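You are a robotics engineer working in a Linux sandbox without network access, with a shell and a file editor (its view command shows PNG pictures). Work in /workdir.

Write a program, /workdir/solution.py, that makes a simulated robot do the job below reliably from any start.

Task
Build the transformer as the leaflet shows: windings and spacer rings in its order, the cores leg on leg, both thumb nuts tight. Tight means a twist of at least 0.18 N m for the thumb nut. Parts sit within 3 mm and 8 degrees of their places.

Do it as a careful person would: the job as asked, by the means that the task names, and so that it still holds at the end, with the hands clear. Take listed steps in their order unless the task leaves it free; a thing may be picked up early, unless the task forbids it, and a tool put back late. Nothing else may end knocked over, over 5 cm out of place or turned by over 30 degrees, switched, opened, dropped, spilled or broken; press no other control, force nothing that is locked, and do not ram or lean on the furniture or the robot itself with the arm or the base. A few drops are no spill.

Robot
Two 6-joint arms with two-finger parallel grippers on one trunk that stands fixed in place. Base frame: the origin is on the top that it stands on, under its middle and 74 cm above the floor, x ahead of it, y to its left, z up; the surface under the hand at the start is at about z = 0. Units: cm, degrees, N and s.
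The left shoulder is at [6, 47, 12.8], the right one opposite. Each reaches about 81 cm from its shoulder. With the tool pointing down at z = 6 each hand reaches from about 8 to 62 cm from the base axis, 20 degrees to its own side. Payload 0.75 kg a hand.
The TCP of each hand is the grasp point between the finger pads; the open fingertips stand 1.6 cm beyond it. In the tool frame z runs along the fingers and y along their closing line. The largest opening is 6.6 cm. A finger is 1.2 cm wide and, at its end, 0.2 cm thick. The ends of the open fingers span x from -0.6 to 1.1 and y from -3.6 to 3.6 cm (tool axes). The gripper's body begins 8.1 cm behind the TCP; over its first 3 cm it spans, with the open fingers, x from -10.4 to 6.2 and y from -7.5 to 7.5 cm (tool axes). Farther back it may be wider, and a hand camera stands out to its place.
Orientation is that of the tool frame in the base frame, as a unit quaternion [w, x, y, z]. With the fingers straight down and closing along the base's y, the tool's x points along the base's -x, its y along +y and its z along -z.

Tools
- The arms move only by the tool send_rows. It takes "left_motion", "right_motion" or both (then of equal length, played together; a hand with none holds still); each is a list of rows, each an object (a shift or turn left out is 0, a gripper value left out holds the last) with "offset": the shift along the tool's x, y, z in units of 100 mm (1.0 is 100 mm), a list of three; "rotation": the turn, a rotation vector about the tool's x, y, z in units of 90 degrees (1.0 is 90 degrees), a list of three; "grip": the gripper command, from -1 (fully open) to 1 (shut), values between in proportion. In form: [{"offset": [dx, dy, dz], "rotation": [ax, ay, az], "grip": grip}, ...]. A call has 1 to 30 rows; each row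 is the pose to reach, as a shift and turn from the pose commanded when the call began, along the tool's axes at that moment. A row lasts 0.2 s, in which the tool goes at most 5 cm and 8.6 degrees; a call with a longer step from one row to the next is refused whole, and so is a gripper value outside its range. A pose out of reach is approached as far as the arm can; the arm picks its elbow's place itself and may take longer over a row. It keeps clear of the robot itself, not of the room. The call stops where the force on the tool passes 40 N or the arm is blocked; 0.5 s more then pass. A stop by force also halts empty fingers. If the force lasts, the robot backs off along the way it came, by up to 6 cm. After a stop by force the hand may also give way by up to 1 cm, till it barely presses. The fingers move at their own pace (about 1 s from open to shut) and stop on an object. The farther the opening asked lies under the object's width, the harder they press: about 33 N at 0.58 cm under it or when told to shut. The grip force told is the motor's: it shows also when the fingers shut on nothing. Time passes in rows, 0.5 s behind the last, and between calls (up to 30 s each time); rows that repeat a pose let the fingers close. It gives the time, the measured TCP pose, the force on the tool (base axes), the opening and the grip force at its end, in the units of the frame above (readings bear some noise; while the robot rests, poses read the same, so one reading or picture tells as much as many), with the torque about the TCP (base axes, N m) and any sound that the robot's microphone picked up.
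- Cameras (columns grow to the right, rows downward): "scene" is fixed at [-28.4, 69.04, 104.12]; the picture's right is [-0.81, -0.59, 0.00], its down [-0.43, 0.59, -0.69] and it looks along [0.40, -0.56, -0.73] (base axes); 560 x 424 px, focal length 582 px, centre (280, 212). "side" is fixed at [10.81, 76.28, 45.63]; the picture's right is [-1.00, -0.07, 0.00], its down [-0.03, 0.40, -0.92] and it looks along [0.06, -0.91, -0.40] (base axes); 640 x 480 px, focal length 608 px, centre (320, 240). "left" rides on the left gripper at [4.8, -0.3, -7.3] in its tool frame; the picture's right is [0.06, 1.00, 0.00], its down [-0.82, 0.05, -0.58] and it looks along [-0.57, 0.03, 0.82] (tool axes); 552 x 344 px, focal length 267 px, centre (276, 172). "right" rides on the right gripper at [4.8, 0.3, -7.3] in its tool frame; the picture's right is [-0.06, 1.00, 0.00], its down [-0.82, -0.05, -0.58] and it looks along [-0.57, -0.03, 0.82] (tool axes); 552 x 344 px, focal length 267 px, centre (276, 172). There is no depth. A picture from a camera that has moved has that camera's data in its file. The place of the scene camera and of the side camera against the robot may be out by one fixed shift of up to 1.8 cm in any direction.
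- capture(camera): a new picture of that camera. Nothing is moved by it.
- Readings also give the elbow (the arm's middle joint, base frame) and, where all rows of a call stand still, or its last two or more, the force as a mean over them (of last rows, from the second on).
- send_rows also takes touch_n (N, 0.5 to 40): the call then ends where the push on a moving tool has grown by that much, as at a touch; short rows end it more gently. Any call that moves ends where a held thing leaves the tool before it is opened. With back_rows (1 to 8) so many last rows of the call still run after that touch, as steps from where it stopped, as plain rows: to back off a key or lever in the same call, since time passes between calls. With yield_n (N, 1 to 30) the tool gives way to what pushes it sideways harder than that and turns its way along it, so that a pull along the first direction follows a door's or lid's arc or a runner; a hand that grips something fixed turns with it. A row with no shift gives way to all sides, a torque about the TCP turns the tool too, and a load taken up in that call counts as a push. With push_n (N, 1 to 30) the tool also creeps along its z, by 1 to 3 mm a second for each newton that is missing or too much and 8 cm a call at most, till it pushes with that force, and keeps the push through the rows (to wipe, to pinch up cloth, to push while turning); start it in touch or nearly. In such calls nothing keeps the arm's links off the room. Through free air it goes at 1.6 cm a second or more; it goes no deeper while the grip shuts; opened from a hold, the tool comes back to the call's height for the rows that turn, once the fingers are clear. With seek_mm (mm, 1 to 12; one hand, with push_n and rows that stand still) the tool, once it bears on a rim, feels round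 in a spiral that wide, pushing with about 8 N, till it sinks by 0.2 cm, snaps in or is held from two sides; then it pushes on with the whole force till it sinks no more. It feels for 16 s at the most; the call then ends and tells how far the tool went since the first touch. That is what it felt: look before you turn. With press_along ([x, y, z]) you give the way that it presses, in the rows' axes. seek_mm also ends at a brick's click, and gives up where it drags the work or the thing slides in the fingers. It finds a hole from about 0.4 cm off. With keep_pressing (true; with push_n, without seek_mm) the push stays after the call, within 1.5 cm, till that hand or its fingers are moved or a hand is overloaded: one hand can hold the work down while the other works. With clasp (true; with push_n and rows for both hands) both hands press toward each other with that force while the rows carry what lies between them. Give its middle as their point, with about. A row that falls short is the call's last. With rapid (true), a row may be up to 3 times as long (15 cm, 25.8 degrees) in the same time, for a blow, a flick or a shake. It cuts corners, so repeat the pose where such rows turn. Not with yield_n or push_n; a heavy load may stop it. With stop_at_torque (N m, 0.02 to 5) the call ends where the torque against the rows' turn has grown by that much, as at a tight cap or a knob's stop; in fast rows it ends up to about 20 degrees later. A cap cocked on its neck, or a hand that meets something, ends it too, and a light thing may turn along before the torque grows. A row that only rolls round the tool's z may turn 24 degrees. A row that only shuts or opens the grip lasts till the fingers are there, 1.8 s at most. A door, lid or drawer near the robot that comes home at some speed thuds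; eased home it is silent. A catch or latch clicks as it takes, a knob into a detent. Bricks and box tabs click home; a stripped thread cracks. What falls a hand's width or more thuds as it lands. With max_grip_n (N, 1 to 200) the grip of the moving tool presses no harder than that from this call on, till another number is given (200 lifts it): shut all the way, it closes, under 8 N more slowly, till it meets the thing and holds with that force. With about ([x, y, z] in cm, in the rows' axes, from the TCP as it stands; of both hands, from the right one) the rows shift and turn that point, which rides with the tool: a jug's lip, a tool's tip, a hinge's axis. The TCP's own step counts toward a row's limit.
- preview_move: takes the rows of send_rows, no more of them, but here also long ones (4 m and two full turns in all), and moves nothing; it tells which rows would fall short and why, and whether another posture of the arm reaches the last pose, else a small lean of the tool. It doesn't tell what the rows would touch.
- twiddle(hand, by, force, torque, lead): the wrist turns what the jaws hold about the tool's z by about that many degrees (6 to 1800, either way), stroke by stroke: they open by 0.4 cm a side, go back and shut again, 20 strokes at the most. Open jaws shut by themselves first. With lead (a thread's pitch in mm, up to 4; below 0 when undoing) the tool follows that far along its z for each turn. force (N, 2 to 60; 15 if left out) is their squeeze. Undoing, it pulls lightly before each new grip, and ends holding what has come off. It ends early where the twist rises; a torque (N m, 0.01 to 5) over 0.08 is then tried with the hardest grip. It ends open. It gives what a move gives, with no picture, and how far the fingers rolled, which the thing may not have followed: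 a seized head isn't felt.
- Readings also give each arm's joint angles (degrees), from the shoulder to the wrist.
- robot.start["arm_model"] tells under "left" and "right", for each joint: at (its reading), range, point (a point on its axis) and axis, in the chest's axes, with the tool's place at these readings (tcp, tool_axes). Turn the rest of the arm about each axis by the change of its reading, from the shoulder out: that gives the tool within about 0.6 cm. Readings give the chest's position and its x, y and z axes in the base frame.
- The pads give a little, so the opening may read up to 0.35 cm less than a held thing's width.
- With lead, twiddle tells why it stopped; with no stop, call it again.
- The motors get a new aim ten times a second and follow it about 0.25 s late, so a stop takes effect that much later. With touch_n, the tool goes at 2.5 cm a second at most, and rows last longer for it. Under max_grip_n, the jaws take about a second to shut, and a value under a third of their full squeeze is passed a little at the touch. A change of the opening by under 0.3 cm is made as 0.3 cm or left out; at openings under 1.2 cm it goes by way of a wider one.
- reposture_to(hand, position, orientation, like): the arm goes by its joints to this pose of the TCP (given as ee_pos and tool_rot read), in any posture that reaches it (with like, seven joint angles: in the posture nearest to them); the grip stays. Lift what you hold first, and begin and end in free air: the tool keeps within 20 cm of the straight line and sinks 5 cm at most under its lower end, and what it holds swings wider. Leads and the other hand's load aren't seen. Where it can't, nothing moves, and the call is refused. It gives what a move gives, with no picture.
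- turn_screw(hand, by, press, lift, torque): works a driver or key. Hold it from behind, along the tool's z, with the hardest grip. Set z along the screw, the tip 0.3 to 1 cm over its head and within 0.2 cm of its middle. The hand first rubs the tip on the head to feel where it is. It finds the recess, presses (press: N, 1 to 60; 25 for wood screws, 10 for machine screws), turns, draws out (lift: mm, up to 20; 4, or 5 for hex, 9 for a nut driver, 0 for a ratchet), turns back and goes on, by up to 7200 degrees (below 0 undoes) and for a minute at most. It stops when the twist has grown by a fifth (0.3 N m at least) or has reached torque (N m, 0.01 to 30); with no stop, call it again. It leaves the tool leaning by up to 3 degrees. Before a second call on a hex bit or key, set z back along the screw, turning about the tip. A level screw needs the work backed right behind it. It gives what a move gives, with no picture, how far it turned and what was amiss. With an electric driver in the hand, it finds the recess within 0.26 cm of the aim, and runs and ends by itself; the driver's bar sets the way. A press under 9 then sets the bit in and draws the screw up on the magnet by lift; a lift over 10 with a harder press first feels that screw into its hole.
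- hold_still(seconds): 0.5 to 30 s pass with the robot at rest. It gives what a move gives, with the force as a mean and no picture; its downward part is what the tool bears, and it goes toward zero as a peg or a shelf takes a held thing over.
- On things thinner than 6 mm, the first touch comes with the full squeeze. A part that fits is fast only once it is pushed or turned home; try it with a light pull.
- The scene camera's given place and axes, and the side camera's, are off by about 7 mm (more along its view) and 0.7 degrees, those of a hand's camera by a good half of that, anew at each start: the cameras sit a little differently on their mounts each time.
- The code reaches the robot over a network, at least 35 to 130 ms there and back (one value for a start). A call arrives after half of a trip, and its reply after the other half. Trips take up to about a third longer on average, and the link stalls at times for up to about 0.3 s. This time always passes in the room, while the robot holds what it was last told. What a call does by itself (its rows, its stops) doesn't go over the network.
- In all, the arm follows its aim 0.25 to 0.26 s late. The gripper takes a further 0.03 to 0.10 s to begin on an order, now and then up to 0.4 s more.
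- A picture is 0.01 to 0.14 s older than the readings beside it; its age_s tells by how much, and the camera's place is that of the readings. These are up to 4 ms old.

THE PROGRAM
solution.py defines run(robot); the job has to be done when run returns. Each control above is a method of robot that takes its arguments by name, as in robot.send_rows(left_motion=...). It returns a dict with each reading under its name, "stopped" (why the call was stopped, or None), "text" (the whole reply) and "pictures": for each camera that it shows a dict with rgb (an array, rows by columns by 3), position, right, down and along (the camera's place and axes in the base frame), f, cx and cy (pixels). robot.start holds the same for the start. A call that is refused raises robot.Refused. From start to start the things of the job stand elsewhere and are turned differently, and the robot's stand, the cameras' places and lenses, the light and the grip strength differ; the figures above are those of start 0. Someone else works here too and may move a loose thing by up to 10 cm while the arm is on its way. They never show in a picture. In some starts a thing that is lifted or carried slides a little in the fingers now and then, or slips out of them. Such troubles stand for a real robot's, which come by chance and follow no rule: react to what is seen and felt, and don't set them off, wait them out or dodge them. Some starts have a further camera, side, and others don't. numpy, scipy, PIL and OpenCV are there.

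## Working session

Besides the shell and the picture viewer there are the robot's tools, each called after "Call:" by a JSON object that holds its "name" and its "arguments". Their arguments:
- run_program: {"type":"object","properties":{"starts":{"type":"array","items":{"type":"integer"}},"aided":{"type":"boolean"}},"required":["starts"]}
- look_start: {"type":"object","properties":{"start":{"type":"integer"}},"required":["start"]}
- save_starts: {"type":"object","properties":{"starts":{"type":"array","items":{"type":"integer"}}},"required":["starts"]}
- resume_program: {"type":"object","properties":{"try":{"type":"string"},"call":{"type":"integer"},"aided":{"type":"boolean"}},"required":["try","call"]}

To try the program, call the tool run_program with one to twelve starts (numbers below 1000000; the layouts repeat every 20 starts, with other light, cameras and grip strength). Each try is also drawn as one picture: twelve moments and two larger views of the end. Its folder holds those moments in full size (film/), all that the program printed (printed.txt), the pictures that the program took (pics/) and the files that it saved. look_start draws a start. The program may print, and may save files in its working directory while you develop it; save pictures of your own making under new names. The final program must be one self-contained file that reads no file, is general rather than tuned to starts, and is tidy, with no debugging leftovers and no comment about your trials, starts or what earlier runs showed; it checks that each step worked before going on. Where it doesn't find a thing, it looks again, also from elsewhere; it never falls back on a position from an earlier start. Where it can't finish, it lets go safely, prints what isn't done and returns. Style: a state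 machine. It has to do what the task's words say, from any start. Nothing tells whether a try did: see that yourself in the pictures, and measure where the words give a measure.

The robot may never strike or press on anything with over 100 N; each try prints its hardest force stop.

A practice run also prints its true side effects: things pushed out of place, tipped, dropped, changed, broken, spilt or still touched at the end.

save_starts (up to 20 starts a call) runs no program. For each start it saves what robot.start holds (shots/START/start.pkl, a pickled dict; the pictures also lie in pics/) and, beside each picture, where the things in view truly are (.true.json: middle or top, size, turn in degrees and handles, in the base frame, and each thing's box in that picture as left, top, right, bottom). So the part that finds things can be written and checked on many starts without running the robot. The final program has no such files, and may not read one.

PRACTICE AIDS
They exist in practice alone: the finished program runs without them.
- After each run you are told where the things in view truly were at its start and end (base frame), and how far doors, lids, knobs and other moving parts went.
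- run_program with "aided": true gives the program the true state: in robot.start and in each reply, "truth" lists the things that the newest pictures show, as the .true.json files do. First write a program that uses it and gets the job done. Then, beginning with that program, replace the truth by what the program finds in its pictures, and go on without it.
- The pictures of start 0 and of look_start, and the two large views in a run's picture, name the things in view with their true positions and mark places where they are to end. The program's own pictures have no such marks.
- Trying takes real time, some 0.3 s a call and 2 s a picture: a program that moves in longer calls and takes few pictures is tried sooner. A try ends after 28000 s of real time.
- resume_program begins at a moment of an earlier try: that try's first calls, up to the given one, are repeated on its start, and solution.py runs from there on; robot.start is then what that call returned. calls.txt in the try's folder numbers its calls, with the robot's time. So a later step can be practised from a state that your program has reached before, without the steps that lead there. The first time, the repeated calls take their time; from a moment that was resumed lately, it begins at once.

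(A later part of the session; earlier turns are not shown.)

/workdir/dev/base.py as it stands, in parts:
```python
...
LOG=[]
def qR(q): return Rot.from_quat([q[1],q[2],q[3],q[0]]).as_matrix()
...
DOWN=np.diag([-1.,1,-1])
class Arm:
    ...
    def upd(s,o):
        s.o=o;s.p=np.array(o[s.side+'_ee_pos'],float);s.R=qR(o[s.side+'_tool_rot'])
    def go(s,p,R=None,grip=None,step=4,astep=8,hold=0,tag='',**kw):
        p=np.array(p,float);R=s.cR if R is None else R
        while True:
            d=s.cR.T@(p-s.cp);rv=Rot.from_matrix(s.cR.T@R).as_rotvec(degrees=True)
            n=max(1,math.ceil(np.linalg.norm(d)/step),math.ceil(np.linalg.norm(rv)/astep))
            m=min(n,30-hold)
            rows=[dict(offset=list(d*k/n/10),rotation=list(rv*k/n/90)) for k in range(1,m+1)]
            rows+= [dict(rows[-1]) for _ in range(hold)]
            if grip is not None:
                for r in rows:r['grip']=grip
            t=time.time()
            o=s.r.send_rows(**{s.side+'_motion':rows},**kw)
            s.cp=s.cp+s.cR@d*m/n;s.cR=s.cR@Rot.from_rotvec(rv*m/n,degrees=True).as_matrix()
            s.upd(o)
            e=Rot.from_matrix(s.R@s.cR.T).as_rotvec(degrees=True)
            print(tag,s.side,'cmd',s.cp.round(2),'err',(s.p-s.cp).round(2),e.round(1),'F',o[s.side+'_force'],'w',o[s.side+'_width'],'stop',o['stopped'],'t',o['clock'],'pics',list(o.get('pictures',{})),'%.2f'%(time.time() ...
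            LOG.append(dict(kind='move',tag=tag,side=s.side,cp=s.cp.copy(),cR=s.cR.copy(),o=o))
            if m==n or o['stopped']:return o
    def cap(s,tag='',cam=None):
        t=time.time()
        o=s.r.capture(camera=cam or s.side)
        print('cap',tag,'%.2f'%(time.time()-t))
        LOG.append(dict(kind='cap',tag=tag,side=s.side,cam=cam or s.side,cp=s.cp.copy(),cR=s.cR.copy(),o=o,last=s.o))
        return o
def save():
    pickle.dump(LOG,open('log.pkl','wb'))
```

View /workdir/dev/a.png

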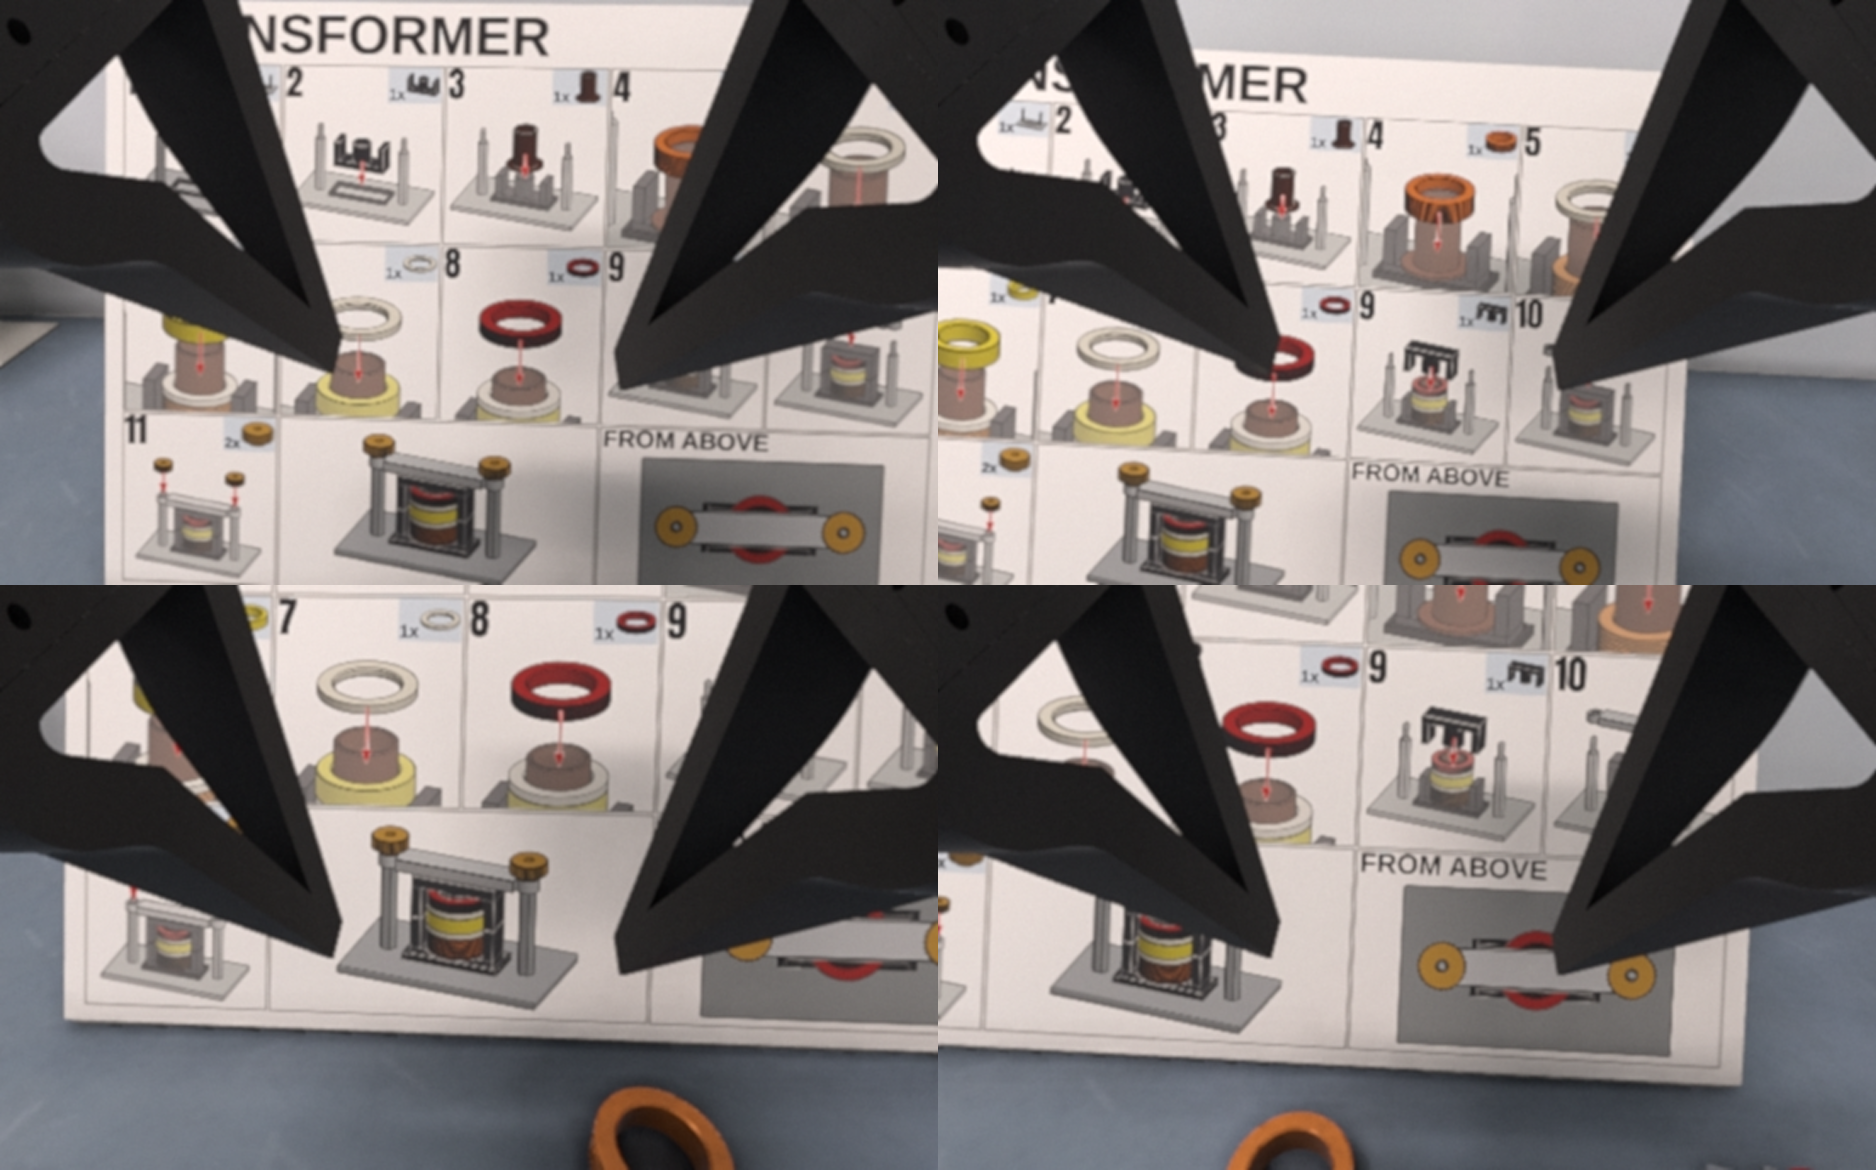

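View /workdir/dev/b.png

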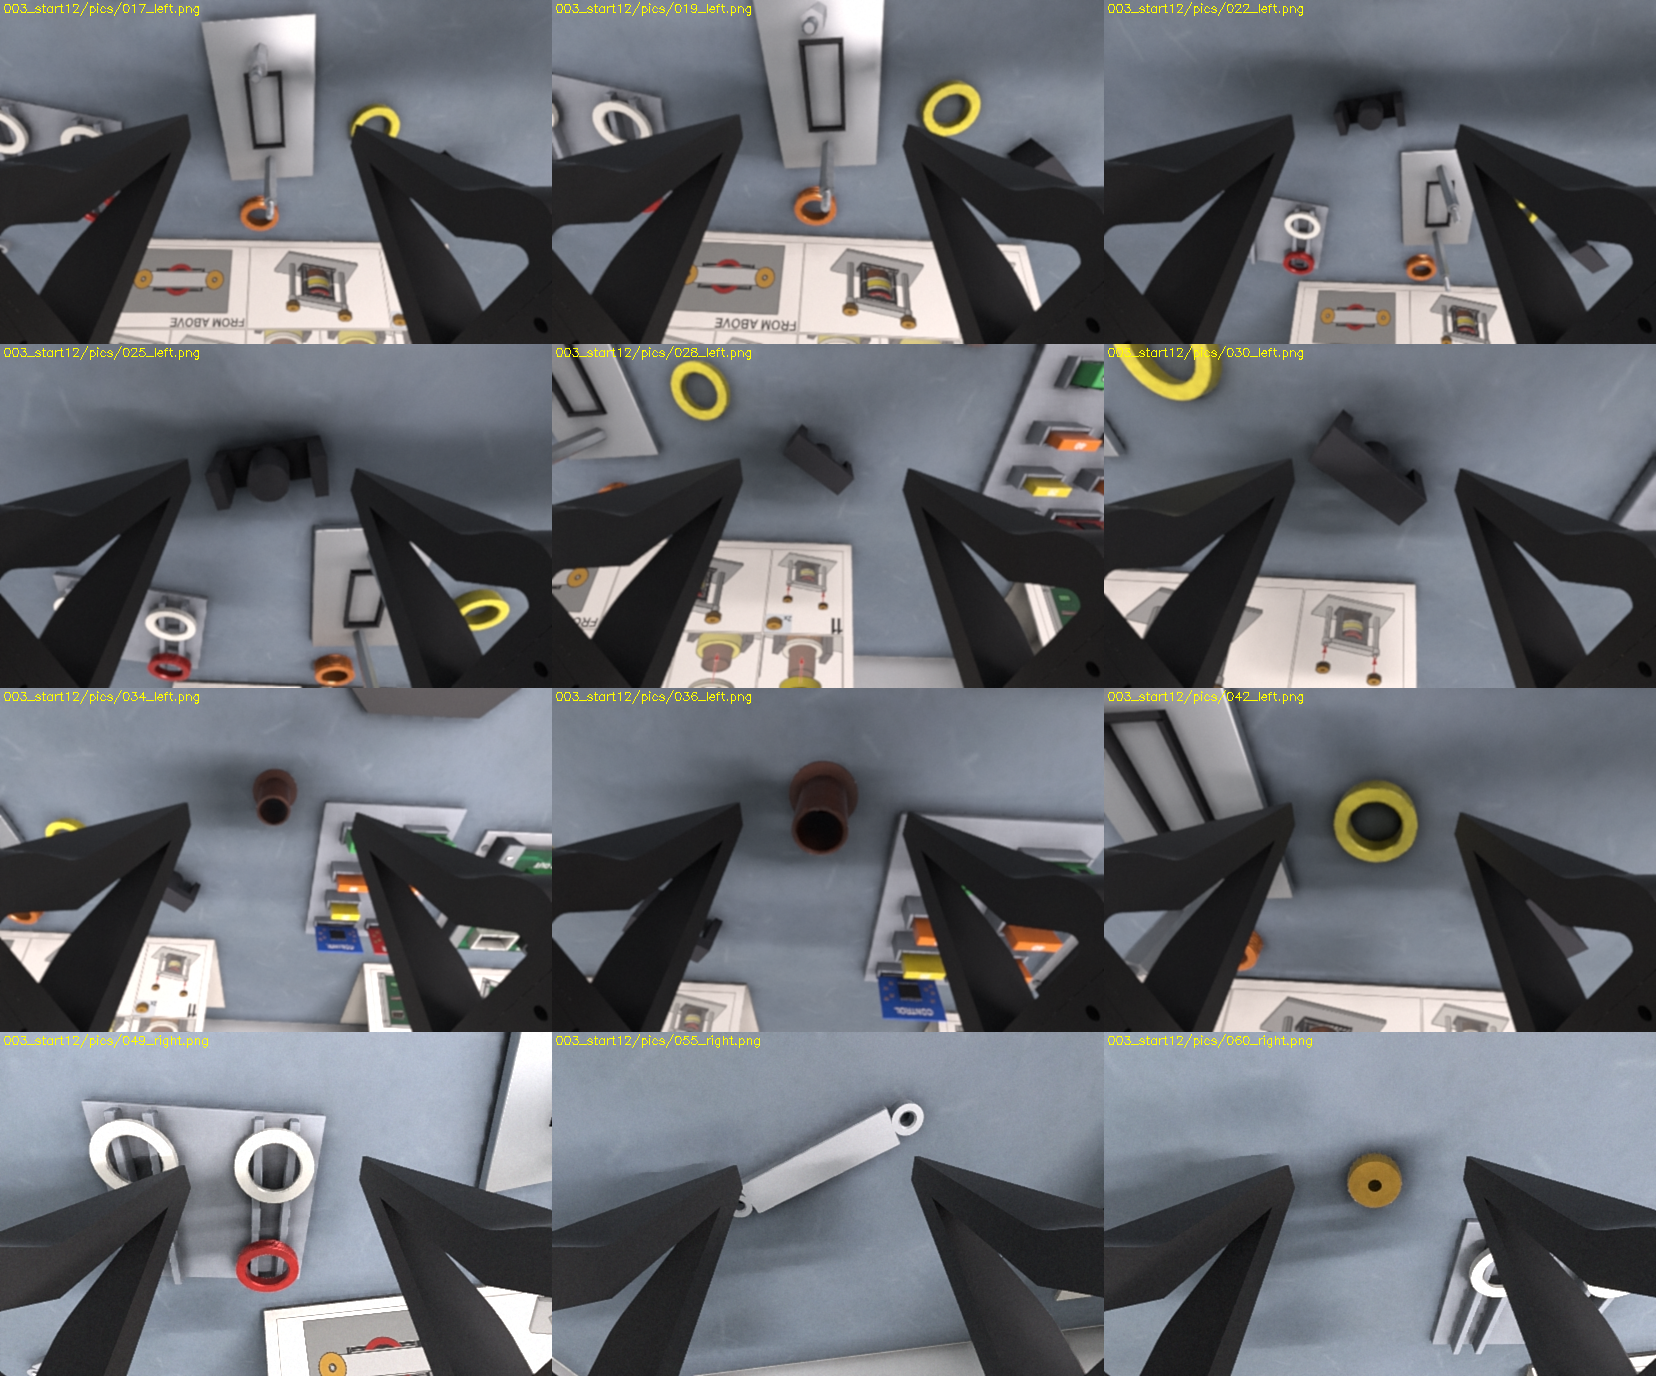

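```bash
cd /workdir; cat > dev/kin.py <<'E'
import numpy as np
from scipy.spatial.transform import Rotation as Rot
J=[0,1,3,4,5,6]
def rotv(v):
    a=np.linalg.norm(v)
    if a<1e-12: return np.eye(3)
    k=v/a;K=np.array([[0,-k[2],k[1]],[k[2],0,-k[0]],[-k[1],k[0],0]])
    return np.eye(3)+np.sin(a)*K+(1-np.cos(a))*K@K
def logR(R): return Rot.from_matrix(R).as_rotvec()
class Kin:
    def __init__(s,start,side):
        m=start['arm_model'][side];c=np.array(start['chest position'],float)
        s.at=np.radians(np.array(m['at'])[J]);s.pt=np.array(m['point'])[J]+c;ax=np.array(m['axis'])[J];s.ax=ax/np.linalg.norm(ax,axis=1)[:,None]
        s.p0=np.array(m['tcp'])+c;u,_,v=np.linalg.svd(np.array(m['tool_axes']).T);s.R0=u@v
    def fk(s,q,full=False):
        R=np.eye(3);t=np.zeros(3);P=[];A=[]
        for i in range(6):
            P.append(R@s.pt[i]+t);A.append(R@s.ax[i])
            Q=rotv(s.ax[i]*(q[i]-s.at[i]));t=t+R@(s.pt[i]-Q@s.pt[i]);R=R@Q
        p=R@s.p0+t
        if full: return p,R@s.R0,np.array(P),np.array(A)
        return p,R@s.R0
    def ik(s,p,R,q):
        q=q.copy()
        for _ in range(40):
            a,B,P,A=s.fk(q,True)
            Jm=np.vstack([np.cross(A,a-P).T,A.T*20]);e=np.r_[p-a,logR(R@B.T)*20]
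            if np.abs(e).max()<1e-5:break
            d=np.linalg.solve(Jm.T@Jm+1e-3*np.eye(6),Jm.T@e);q+=d*min(1,.3/np.abs(d).max())
        return q
E
python3 - <<'E'
import sys,pickle;sys.path.insert(0,'dev')
from kin import *
from base import qR
np.set_printoptions(precision=2,suppress=True,linewidth=200)
L=pickle.load(open('runs/003_start12/log.pkl','rb'))
st=L[0]['o'];K={s:Kin(st,s) for s in ('left','right')}
for s in K:
    k=K[s];p,R,P,A=k.fk(np.zeros(6),True);print(s,p,R,P,A,sep='\n')
for e in L[1:]:
    if e['kind']=='move':
        o=e['o'];s=e['side'];k=K[s];q=np.radians(np.array(o[s+'_joint angles'])[J]);p,R=k.fk(q)
        qc=k.ik(e['cp'],e['cR'],q)
        print(s[0],np.array(o[s+'_ee_pos'])-p,np.degrees(logR(qR(o[s+'_tool_rot'])@R.T)),'q',np.degrees(q),'q-qc',np.degrees(q-qc))
e=[e for e in L if e['kind']=='cap'][0];print({k:v for k,v in e['o']['pictures']['left'].items() if k!='rgb'},e['o']['taken'])
E
```

```text
left
[11.95 47.   92.79]
[[ 1.  0. -0.]
 [-0.  1. -0.]
 [ 0.  0.  1.]]
[[ 6.01 47.    8.01]
 [ 6.01 47.   12.81]
 [11.97 47.   42.81]
 [11.96 46.99 62.81]
 [11.96 47.   72.81]
 [11.95 47.   83.29]]
[[ 0.  0. -1.]
 [ 0.  1.  0.]
 [ 0.  1.  0.]
 [ 0.  0. -1.]
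 [-0.  1.  0.]
 [ 0.  0. -1.]]
right
[ 11.96 -47.    92.78]
[[ 1. -0. -0.]
 [ 0.  1.  0.]
 [ 0. -0.  1.]]
[[  6.01 -47.     8.01]
 [  6.01 -47.    12.81]
 [ 11.96 -47.    42.81]
 [ 11.96 -47.    62.81]
 [ 11.96 -47.    72.81]
 [ 11.96 -47.    83.28]]
[[ 0.  0.  1.]
 [-0.  1.  0.]
 [-0.  1. -0.]
 [-0. -0.  1.]
 [-0.  1. -0.]
 [ 0.  0.  1.]]
r [-0.03 -0.02 -0.04] [ 0.02  0.1  -0.01] q [ 20.1 -28.7 112.9   0.4  95.6  20.2] q-qc [-0.13  0.79 -0.63  0.38 -0.4   0.01]
l [ 0.01  0.01 -0.02] [ 0.1   0.05 -0.03] q [ 55.8  26.6  49.7 -16.1  92.3  53.3] q-qc [-0.02 -1.12  1.25  0.31  0.08 -0.15]
l [-0.02  0.    0.01] [ 0.05 -0.05 -0.03] q [ 53.9  22.1  67.  -20.1  78.1  55.5] q-qc [0.58 1.43 0.21 0.15 0.31 0.48]
l [-0.04 -0.01 -0.04] [ 0.08  0.07 -0.04] q [ 59.4  48.8  16.6 -21.6 100.   53.1] q-qc [-0.22 -4.5   7.66  0.24 -3.52  1.38]
l [-0.03 -0.02  0.02] [ 0.04 -0.03 -0.18] q [ 54.9  21.6  86.9 -23.2  60.4  64.3] q-qc [-0.47  0.77  1.    0.27 -0.24 -0.37]
l [-0.01 -0.   -0.03] [-0.08  0.01 -0.02] q [ 61.   37.5  57.5 -22.8  73.5  65.4] q-qc [-0.46 -1.71  2.52 -0.18 -1.01  0.05]
l [-0.06  0.01  0.03] [-0.    0.06 -0.07] q [65.  20.9 68.8 -0.6 91.3 64.9] q-qc [-0.66  0.32  1.62 -0.64 -0.97 -0.71]
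l [-0.01 -0.04  0.02] [ 0.01  0.03 -0.13] q [65.2 20.7 76.3 -0.4 84.2 65.1] q-qc [-0.46 -0.11  1.82 -0.44 -0.54 -0.51]
l [-0.02  0.03 -0.03] [ 0.08  0.05 -0.01] q [66.7 20.6 77.2 -0.4 83.7 66.6] q-qc [-0.5   0.68  1.35 -0.44 -0.56 -0.55]
l [-0.01 -0.01 -0.06] [0.01 0.03 0.  ] q [63.8 21.9 79.2 -0.4 78.2 63.6] q-qc [-0.02 -1.78  1.5  -0.44 -0.45 -0.16]
l [-0.07 -0.02  0.01] [ 0.06  0.01 -0.03] q [63.7 22.  74.4 -0.4 84.5 63.5] q-qc [-0.12 -0.54  2.61 -0.44 -1.2  -0.27]
l [ 0.01  0.01 -0.06] [ 0.05  0.01 -0.07] q [82.8 28.8 61.4 -0.4 89.6 82.6] q-qc [ 0.18 -2.38  3.68 -0.45 -1.52  0.02]
l [0.01 0.01 0.03] [-0.12  0.04 -0.05] q [79.4 33.6 71.9 -0.4 74.1 79.4] q-qc [ 0.12 -1.59  1.77 -0.45 -0.6   0.18]
l [-0.02  0.03  0.01] [ 0.05 -0.06 -0.06] q [79.3 32.3 59.7 -0.4 90.1 79.2] q-qc [ 0.02 -0.12  4.08 -0.45 -1.89 -0.04]
l [-0.   -0.02 -0.01] [-0.02 -0.04 -0.09] q [ 42.2  -4.4 109.2   0.   76.1  41.9] q-qc [-0.96 -0.25  1.18 -0.03 -0.08 -1.2 ]
l [ 0.01  0.   -0.01] [ 0.07 -0.   -0.08] q [ 39.1   5.3 115.7   0.2  58.2  38.8] q-qc [-0.71 -1.91  1.01  0.16  0.05 -0.94]
l [-0.03  0.03 -0.03] [ 0.09  0.15 -0.04] q [ 39.1   0.1 105.6   0.2  75.5  38.7] q-qc [-0.71  0.14  2.37  0.17 -1.36 -1.05]
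l [-0.02 -0.   -0.01] [-0.05  0.02 -0.01] q [ 38.8 -36.  135.    0.2  80.6  38.5] q-qc [-1.7  -0.59  0.49  0.17 -0.36 -1.95]
l [-0.02  0.02  0.01] [-0.04 -0.05  0.07] q [ 33.3 -24.2 145.    0.3  58.2  32.8] q-qc [-1.46 -1.62  0.59  0.27 -0.01 -1.9 ]
l [ 0.01 -0.01  0.  ] [-0.08 -0.03  0.06] q [ 33.2 -30.2 132.    0.3  78.8  32.8] q-qc [-1.56  0.06  0.69  0.27 -0.19 -1.91]
l [-0.04 -0.02 -0.03] [-0.02 -0.03 -0.06] q [ 58.7   2.  100.8   0.   76.7  58.6] q-qc [-0.81 -1.81  2.33 -0.04 -1.06 -0.86]
l [ 0.    0.04 -0.02] [0.1  0.05 0.04] q [ 55.6  13.6 108.3   0.   57.3  55.4] q-qc [-0.1  -1.61  0.78 -0.05 -0.   -0.23]
l [-0.01 -0.02  0.02] [-0.05 -0.03 -0.08] q [ 48.5 -13.2 107.5   0.   86.7  48.3] q-qc [-0.69 -0.29  1.89 -0.04 -0.65 -0.84]
r [-0.04 -0.   -0.02] [-0.05  0.06  0.01] q [ 20.  -29.  129.3   0.5  78.9  20.1] q-qc [-0.23 -0.39 -0.9   0.48  0.45 -0.08]
r [ 0.   -0.02 -0.04] [-0.05  0.01 -0.04] q [59.  10.4 88.9  0.  80.1 58.8] q-qc [-0.25 -1.62  1.43 -0.04 -0.44 -0.39]
r [-0.03  0.02 -0.06] [0.06 0.05 0.02] q [56.  19.6 94.5 -0.1 64.8 55.9] q-qc [ 0.17 -1.04 -0.15 -0.14  0.07  0.13]
r [0.   0.02 0.04] [ 0.1  -0.11  0.06] q [55.9 16.3 84.1  0.  81.1 55.8] q-qc [ 0.07  1.18  1.08 -0.04 -0.78  0.02]
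r [-0.02  0.   -0.01] [-0.05  0.02  0.07] q [21.1 10.  90.   0.6 79.8 20.9] q-qc [-0.21 -0.78  0.8   0.58 -0.26 -0.36]
r [-0.02 -0.06 -0.05] [ 0.02  0.1  -0.04] q [20.1 21.5 93.4  0.7 64.2 19.6] q-qc [ 0.22 -0.88 -0.56  0.68  0.5  -0.23]
r [ 0.    0.02 -0.05] [0.04 0.05 0.09] q [19.8 16.9 83.   0.7 81.8 19.5] q-qc [-0.08  0.71  1.54  0.68 -0.6  -0.33]
r [ 0.01 -0.01  0.03] [ 0.09 -0.02  0.05] q [ 57.8 -18.  121.8   0.   75.9  57.8] q-qc [-0.74 -0.32  0.17 -0.04 -0.17 -0.68]
r [-0.03  0.04  0.01] [ 0.03 -0.03 -0.  ] q [ 53.5  -4.3 132.7  -0.1  50.3  53.4] q-qc [ 0.33 -1.06 -0.15 -0.15 -0.11  0.3 ]
r [-0.02 -0.05 -0.04] [-0.12 -0.   -0.04] q [ 49.2 -12.4 106.7   0.   86.3  49. ] q-qc [ 0.01  0.5   1.1  -0.04 -1.03 -0.14]
{'position': array([32.77,  6.98, 30.42]), 'right': array([-0.05,  1.  , -0.02]), 'down': array([0.58, 0.05, 0.82]), 'along': array([ 0.82,  0.03, -0.58]), 'f': 266.6, 'cx': 276.0, 'cy': 172.0, 'age_s': 0.097} 
```

```bash
cd /workdir; cat > dev/kin.py <<'E'
import numpy as np
from scipy.spatial.transform import Rotation as Rot
J=[0,1,3,4,5,6]
def rotv(v):
    a=np.linalg.norm(v)
    if a<1e-12: return np.eye(3)
    k=v/a;K=np.array([[0,-k[2],k[1]],[k[2],0,-k[0]],[-k[1],k[0],0]])
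    return np.eye(3)+np.sin(a)*K+(1-np.cos(a))*K@K
def logR(R): return Rot.from_matrix(R).as_rotvec()
class Kin:
    def __init__(s,start,side):
        g=1 if side=='left' else -1
        s.at=np.zeros(6)
        s.pt=np.array([[6,47*g,8],[6,47*g,12.8],[11.955,47*g,42.8],[11.955,47*g,62.8],[11.955,47*g,72.8],[11.955,47*g,83.28]])
        s.ax=np.array([[0,0,-g],[0,1,0],[0,1,0],[0,0,-g],[0,1,0],[0,0,-g]],float)
        s.p0=np.array([11.955,47*g,92.78]);s.R0=np.eye(3)
    def fk(s,q,full=False):
        R=np.eye(3);t=np.zeros(3);P=[];A=[]
        for i in range(6):
            P.append(R@s.pt[i]+t);A.append(R@s.ax[i])
            Q=rotv(s.ax[i]*(q[i]-s.at[i]));t=t+R@(s.pt[i]-Q@s.pt[i]);R=R@Q
        p=R@s.p0+t
        if full: return p,R@s.R0,np.array(P),np.array(A)
        return p,R@s.R0
    def ik(s,p,R,q):
        q=q.copy()
        for _ in range(40):
            a,B,P,A=s.fk(q,True)
            Jm=np.vstack([np.cross(A,a-P).T,A.T*20]);e=np.r_[p-a,logR(R@B.T)*20]
            if np.abs(e).max()<1e-5:break
            d=np.linalg.solve(Jm.T@Jm+1e-3*np.eye(6),Jm.T@e);q+=d*min(1,.3/np.abs(d).max())
        return q
E
cat dev/base.py dev/kin.py > solution.py; cat >> solution.py <<'E'
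def run(robot):
    np.set_printoptions(precision=2,suppress=True,linewidth=200)
    LOG.append(dict(kind='start',o=robot.start))
    L=Arm(robot,'left');R=Arm(robot,'right');k=Kin(None,'left')
    R.go([25,-40,25],DOWN)
    L.go([25,5,18],DOWN)
    for i in range(3):
        L.go(L.cp,tag='still')
    o=robot.hold_still(seconds=10);print(o['text'])
    q0=k.ik(L.cp,L.cR,np.radians(np.array(L.o['left_joint angles'])[J]))
    for j in range(6):
        for a in [0.5,1,1.5,2,2.5,3,4,3.5,3,2.5,2,1.5,1,.5,0,-1,-2,-3,-4,-3,-2,-1,0]:
            q=q0.copy();q[j]+=np.radians(a);p,Rr=k.fk(q);L.go(p,Rr,tag='j%d %.1f'%(j,a))
    save()
E
```

```text
(no output)
```

Call:
{"name": "run_program", "arguments": {"starts": [12]}}

```text
start 12: the program ran to its end; ended at 126 s after 144 calls; force stops 0; side effects: none; picture: runs/004_start12/film.png
truly, at the start (base frame, cm): transformer base middle [27.7, 4.9, 4.4], turned 6.0 degrees; ferrite core middle [16.5, -3.2, 1.6], turned 102.0 degrees; ferrite core middle [34.0, 24.5, 1.6], turned -128.0 degrees; coil former middle [23.0, 35.9, 2.2], turned -170.0 degrees; copper winding middle [39.9, 4.4, 0.7], turned 19.0 degrees; spacer ring middle [31.3, -11.2, 1.6], turned -101.0 degrees; taped winding middle [28.9, 14.9, 0.6], turned -14.0 degrees; spacer ring middle [30.0, -18.3, 1.6], turned -101.0 degrees; red winding middle [38.4, -12.6, 1.8], turned -101.0 degrees; clamp bar middle [48.2, -32.1, 0.5], turned -69.0 degrees; thumb nut middle [23.4, -25.1, 0.7], turned 109.0 degrees; thumb nut middle [12.7, -30.9, 0.7], turned 45.0 degrees; ribbed parts rest middle [34.2, -15.4, 0.7], turned -101.0 degrees; transformer leaflet middle [54.3, 7.3, 13.3], turned -90.0 degrees; orange fuse middle [30.9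, 44.0, 2.6], turned -90.0 degrees; yellow fuse middle [34.9, 44.0, 2.6], turned -90.0 degrees
truly, at the end (base frame, cm): transformer base middle [27.7, 4.9, 4.4], turned 6.0 degrees; ferrite core middle [16.5, -3.2, 1.6], turned 102.0 degrees; ferrite core middle [34.0, 24.5, 1.6], turned -128.0 degrees; coil former middle [23.0, 35.9, 2.2], turned -170.0 degrees; copper winding middle [39.9, 4.4, 0.7], turned 19.0 degrees; spacer ring middle [31.3, -11.2, 1.6], turned -101.0 degrees; taped winding middle [28.9, 14.9, 0.6], turned -14.0 degrees; spacer ring middle [30.0, -18.3, 1.6], turned -101.0 degrees; red winding middle [38.4, -12.6, 1.8], turned -101.0 degrees; clamp bar middle [48.2, -32.1, 0.5], turned -69.0 degrees; thumb nut middle [23.4, -25.1, 0.7], turned 109.0 degrees; thumb nut middle [12.7, -30.9, 0.7], turned 45.0 degrees; ribbed parts rest middle [34.2, -15.4, 0.7], turned -101.0 degrees; transformer leaflet middle [54.3, 7.3, 13.3], turned -90.0 degrees; short terminal block middle [26.5, 44.0, 2.4], turned -90.0 degrees; orange fuse middle [30.9, 44.0, 2.6], turned -90.0 degrees
 [0.6, -1.1, 1.1] w 6.61 stop None t 110.9 pics [] 0.38
j5 2.5 left cmd [25.  5. 18.] err [-0.07 -0.02 -0.08] [ 0.1 -0.5 -0.4] F [0.9, -0.2, 0.1] w 6.61 stop None t 111.7 pics [] 0.38
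j5 3.0 left cmd [25.  5. 18.] err [-0.07 -0.02 -0.08] [ 0.1 -0.5 -0.4] F [-1.4, 1.8, -0.4] w 6.61 stop None t 112.5 pics [] 0.65
j5 4.0 left cmd [25.  5. 18.] err [-0.07 -0.02 -0.08] [ 0.1 -0.3 -0.4] F [1.3, -1.9, 1.2] w 6.61 stop None t 113.2 pics [] 0.39
j5 3.5 left cmd [25.  5. 18.] err [-0.07 -0.02 -0.08] [ 0.1 -0.3  0.2] F [0.8, -1.7, 1.4] w 6.61 stop None t 114.0 pics [] 0.37
j5 3.0 left cmd [25.  5. 18.] err [-0.07 -0.02 -0.08] [ 0.1 -0.3  0.1] F [0.9, -1.3, 1.4] w 6.61 stop None t 114.8 pics [] 0.37
j5 2.5 left cmd [25.  5. 18.] err [-0.08 -0.   -0.12] [ 0.1 -0.3  0.2] F [1.2, -2.0, 0.0] w 6.61 stop None t 115.7 pics [] 0.41
j5 2.0 left cmd [25.  5. 18.] err [-0.08 -0.   -0.12] [ 0.1 -0.3  0.2] F [0.3, -0.5, 0.1] w 6.61 stop None t 116.5 pics [] 0.38
j5 1.5 left cmd [25.  5. 18.] err [-0.08 -0.   -0.12] [ 0.2 -0.3  0.1] F [-0.1, 0.4, 1.1] w 6.61 stop None t 117.2 pics [] 0.38
j5 1.0 left cmd [25.  5. 18.] err [-0.08 -0.   -0.12] [ 0.2 -0.3  0.1] F [-0.1, 1.2, 0.5] w 6.61 stop None t 118.0 pics [] 0.40
j5 0.5 left cmd [25.  5. 18.] err [-0.08 -0.   -0.12] [ 0.2 -0.3  0.2] F [-0.6, 0.4, -0.3] w 6.61 stop None t 118.8 pics [] 0.63
j5 0.0 left cmd [25.  5. 18.] err [-0.08 -0.   -0.12] [ 0.2 -0.3  0.1] F [0.4, -1.0, 1.6] w 6.61 stop None t 119.6 pics [] 0.39
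j5 -1.0 left cmd [25.  5. 18.] err [-0.08 -0.   -0.12] [ 0.2 -0.2 -0. ] F [0.8, -0.4, 0.8] w 6.61 stop None t 120.5 pics [] 0.45
j5 -2.0 left cmd [25.  5. 18.] err [-0.08 -0.   -0.12] [ 0.2 -0.3  0.2] F [-0.1, 0.0, 0.7] w 6.61 stop None t 121.3 pics [] 0.42
j5 -3.0 left cmd [25.  5. 18.] err [-0.08 -0.   -0.12] [ 0.2 -0.3  0.3] F [-0.3, 0.2, -0.5] w 6.61 stop None t 122.0 pics [] 0.42
j5 -4.0 left cmd [25.  5. 18.] err [-0.08 -0.   -0.12] [ 0.2 -0.4 -0. ] F [0.3, 0.5, -0.4] w 6.61 stop None t 122.8 pics [] 0.40
j5 -3.0 left cmd [25.  5. 18.] err [-0.08 -0.   -0.12] [ 0.2 -0.3 -0.3] F [-0.6, 0.3, -0.5] w 6.61 stop None t 123.6 pics [] 0.43
j5 -2.0 left cmd [25.  5. 18.] err [-0.08 -0.   -0.12] [ 0.2 -0.3 -0.4] F [-0.8, 0.0, 1.3] w 6.61 stop None t 124.4 pics [] 0.41
j5 -1.0 left cmd [25.  5. 18.] err [-0.08 -0.   -0.12] [ 0.2 -0.3 -0.3] F [-0.8, 2.8, -0.3] w 6.61 stop None t 125.2 pics [] 0.66
j5 0.0 left cmd [25.  5. 18.] err [-0.08 -0.   -0.12] [ 0.2 -0.3 -0.5] F [0.4, -0.9, 0.4] w 6.61 stop None t 126.0 pics [] 0.43
```

```bash
cd /workdir; cat > dev/an1.py <<'E'
import sys,pickle;sys.path.insert(0,'dev')
from kin import *
from base import qR
import matplotlib; matplotlib.use('Agg'); import matplotlib.pyplot as plt
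np.set_printoptions(precision=2,suppress=True,linewidth=200)
L=pickle.load(open(sys.argv[1]+'/log.pkl','rb'))
k=Kin(None,'left');Q=[];C=[]
for e in L[1:]:
    if e['kind']=='move' and e['side']=='left':
        o=e['o'];q=np.radians(np.array(o['left_joint angles'])[J]);qc=k.ik(e['cp'],e['cR'],q);Q.append(np.degrees(q));C.append(np.degrees(qc))
Q=np.array(Q);C=np.array(C)
f,a=plt.subplots(6,1,figsize=(14,12))
for j in range(6): a[j].plot(C[:,j],'.-');a[j].plot(Q[:,j],'.-');a[j].grid()
plt.tight_layout();plt.savefig('dev/a.png')
E
python3 dev/an1.py runs/004_start12; sed -n 2,9p runs/004_start12/printed.txt; pip list 2>/dev/null
```

```text
 left cmd [25.  5. 18.] err [-0.13  0.59  0.25] [ 0.5 -0.1 -0.2] F [-1.4, 3.9, -1.2] w 6.61 stop None t 3.9 pics [] 0.83
still left cmd [25.  5. 18.] err [-0.17  0.46  0.23] [ 0.3 -0.1 -0.2] F [-1.5, 3.8, -0.9] w 6.61 stop None t 4.7 pics [] 0.41
still left cmd [25.  5. 18.] err [-0.17  0.46  0.23] [ 0.3 -0.1 -0.2] F [-1.8, 4.6, -0.5] w 6.61 stop None t 5.4 pics [] 0.41
still left cmd [25.  5. 18.] err [-0.17  0.46  0.23] [ 0.3 -0.1 -0.2] F [-1.6, 3.6, -0.1] w 6.61 stop None t 6.2 pics [] 0.67
clock: 16.8
left_ee_pos: [24.83, 5.45, 18.23]
left_tool_rot: [0.001, 0.002, 1.0, 0.003]
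left_force: [-1.4, 3.3, -1.0]Traceback (most recent call last):
  File "/workdir/dev/an1.py", line 4, in <module>
    import matplotlib; matplotlib.use('Agg'); import matplotlib.pyplot as plt
    ^^^^^^^^^^^^^^^^^
ModuleNotFoundError: No module named 'matplotlib'
```

```bash
cd /workdir; cat > dev/plot.py <<'E'
import cv2,numpy as np
COL=[(200,80,0),(0,120,255),(0,160,0),(0,0,220),(160,0,160),(120,120,0),(0,0,0),(128,128,128)]
def panel(series,w=1100,h=170,title='',lines=True):
    im=np.full((h,w,3),255,np.uint8)
    ser=[(np.arange(len(s)),np.asarray(s)) if not isinstance(s,tuple) else (np.asarray(s[0]),np.asarray(s[1])) for s in series]
    x0=min(np.nanmin(s[0]) for s in ser);x1=max(np.nanmax(s[0]) for s in ser)+1e-9;y0=min(np.nanmin(s[1]) for s in ser);y1=max(np.nanmax(s[1]) for s in ser)+1e-9
    X=lambda x:(45+(x-x0)/(x1-x0)*(w-55)); Y=lambda y:(h-18-(y-y0)/(y1-y0)*(h-28))
    def ticks(a,b,n):
        st=10**np.floor(np.log10((b-a)/n));st*=[m for m in (1,2,5,10) if (b-a)/(st*m)<=n][0]
        return np.arange(np.ceil(a/st)*st,b,st)
    for t in ticks(y0,y1,7): cv2.line(im,(45,int(Y(t))),(w,int(Y(t))),(225,)*3);cv2.putText(im,'%g'%round(t,5),(0,int(Y(t))+4),0,.35,(0,0,0))
    for t in ticks(x0,x1,10): cv2.line(im,(int(X(t)),0),(int(X(t)),h-15),(225,)*3);cv2.putText(im,'%g'%round(t,5),(int(X(t))-8,h-3),0,.35,(0,0,0))
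    for (x,y),c in zip(ser,COL*5):
        ok=np.isfinite(y);P=np.c_[X(x[ok]),Y(y[ok])].astype(np.int32)
        if lines: cv2.polylines(im,[P],False,c,1,cv2.LINE_AA)
        for p in P: cv2.circle(im,tuple(map(int,p)),2,c,-1)
    cv2.putText(im,title,(50,12),0,.45,(0,0,0))
    return im
def saveplot(panels,out='dev/a.png',cols=1):
    while len(panels)%cols: panels.append(np.full_like(panels[0],255))
    cv2.imwrite(out,np.vstack([np.hstack(panels[i:i+cols]) for i in range(0,len(panels),cols)]))
E
sed -i '/matplotlib/d;/^f,a=/d;/^for j in range(6): a/d;/^plt/d' dev/an1.py; cat >> dev/an1.py <<'E'
from plot import *
saveplot([panel([C[:,j],Q[:,j]],title='j%d'%j) for j in range(6)])
E
python3 dev/an1.py runs/004_start12; python3 -c "
import pkgutil;print([m.name for m in pkgutil.iter_modules() if 'site-packages' in str(m.module_finder)])"; which gcc g++ cc; free -g | head -2; df -h /workdir | tail -1
```

```text
['OpenGL', 'PIL', 'absl', 'etils', 'fsspec', 'glfw', 'importlib_resources', 'mujoco', 'numpy', 'scipy', 'typing_extensions', 'zipp']
               total        used        free      shared  buff/cache   available
Mem:               3           0           3           0           0           3
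/dev/vda        252G  1.5G   80G   2% /which: no gcc in (/usr/local/sbin:/usr/local/bin:/usr/sbin:/usr/bin:/sbin:/bin)
which: no g++ in (/usr/local/sbin:/usr/local/bin:/usr/sbin:/usr/bin:/sbin:/bin)
which: no cc in (/usr/local/sbin:/usr/local/bin:/usr/sbin:/usr/bin:/sbin:/bin)
```

View /workdir/dev/a.png

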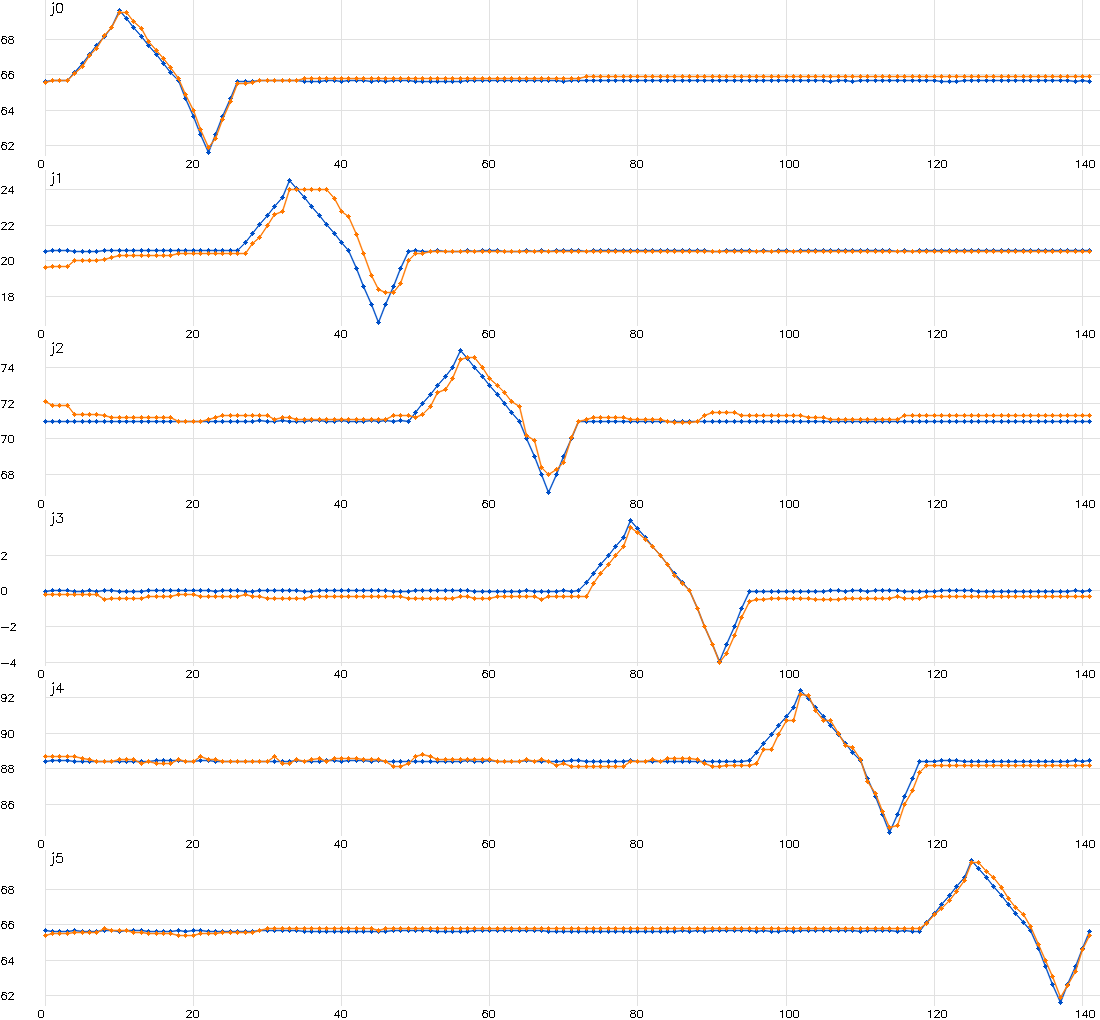

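```bash
cd /workdir; sed -i "s/^            print(tag,s.side/            say(tag,s.side/; s/^        print('cap'/        say('cap'/" dev/base.py; cat >> dev/base.py <<'E'
def say(*a):
    with open('log.txt','a') as f: print(*a,file=f)
def raw(s,rows,tag,**kw):
    o=s.r.send_rows(**{s.side+'_motion':rows},**kw)
    l=rows[-1]
    s.cp=s.cp+s.cR@np.array(l.get('offset',[0,0,0]))*10;s.cR=s.cR@Rot.from_rotvec(np.array(l.get('rotation',[0,0,0]))*90,degrees=True).as_matrix()
    s.upd(o);e=Rot.from_matrix(s.R@s.cR.T).as_rotvec(degrees=True)
    say(tag,s.side,'cmd',s.cp.round(2),'err',(s.p-s.cp).round(2),e.round(1),'F',o[s.side+'_force'],'w',o[s.side+'_width'],'stop',o['stopped'],'t',o['clock'])
    LOG.append(dict(kind='move',tag=tag,side=s.side,cp=s.cp.copy(),cR=s.cR.copy(),o=o))
    return o
E
cat dev/base.py dev/kin.py > solution.py; cat >> solution.py <<'E'
def run(robot):
    np.set_printoptions(precision=2,suppress=True,linewidth=200)
    LOG.append(dict(kind='start',o=robot.start))
    L=Arm(robot,'left');R=Arm(robot,'right');k=Kin(None,'left')
    R.go([25,-40,25],DOWN)
    def big(): L.go([15,10,8],DOWN,tag='-');L.go([15,10,18],DOWN,tag='big')
    L.go([15,10,18],DOWN)
    big()
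    for i in range(2): raw(L,[dict(offset=[0,0,0])]*15,'still15')
    for i in range(3): raw(L,[dict(rotation=[0,0,.005*(n%2)]) for n in range(15)],'roll15')
    big()
    for i in range(3): raw(L,[dict(offset=[0,0,.001*(n%2)]) for n in range(15)],'tiny15')
    big()
    for i in range(3): raw(L,[dict(offset=[0,0,.01*(n%2)]) for n in range(15)],'mm15')
    big()
    for i in range(5): raw(L,[dict(offset=[0,0,.001])],'tiny1')
    big()
    for i in range(16): raw(L,[dict(offset=[0,0,.025])],'down1')
    big()
    for i in range(8): raw(L,[dict(offset=[0,0,.01*n]) for n in range(1,11)],'down10')
    for i in range(4): raw(L,[dict(offset=[0,0,-.01*n]) for n in range(1,11)],'up10')
    for i in range(3): raw(L,[dict(offset=[0,.001*n,0]) for n in range(1,11)],'y')
    for i in range(3): raw(L,[dict(offset=[0,-.001*n,0]) for n in range(1,11)],'-y')
    for i in range(3): raw(L,[dict(offset=[.001*n,0,0]) for n in range(1,11)],'-x')
    for i in range(3): raw(L,[dict(offset=[-.001*n,0,0]) for n in range(1,11)],'x')
    save()
E
```

```text
(no output)
```

Call:
{"name": "run_program", "arguments": {"starts": [4]}}

```text
start 4: the program ran to its end; ended at 134 s after 70 calls; force stops 0; side effects: none; picture: runs/005_start4/film.png
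truly, at the start (base frame, cm): 
truly, at the end (base frame, cm):
```

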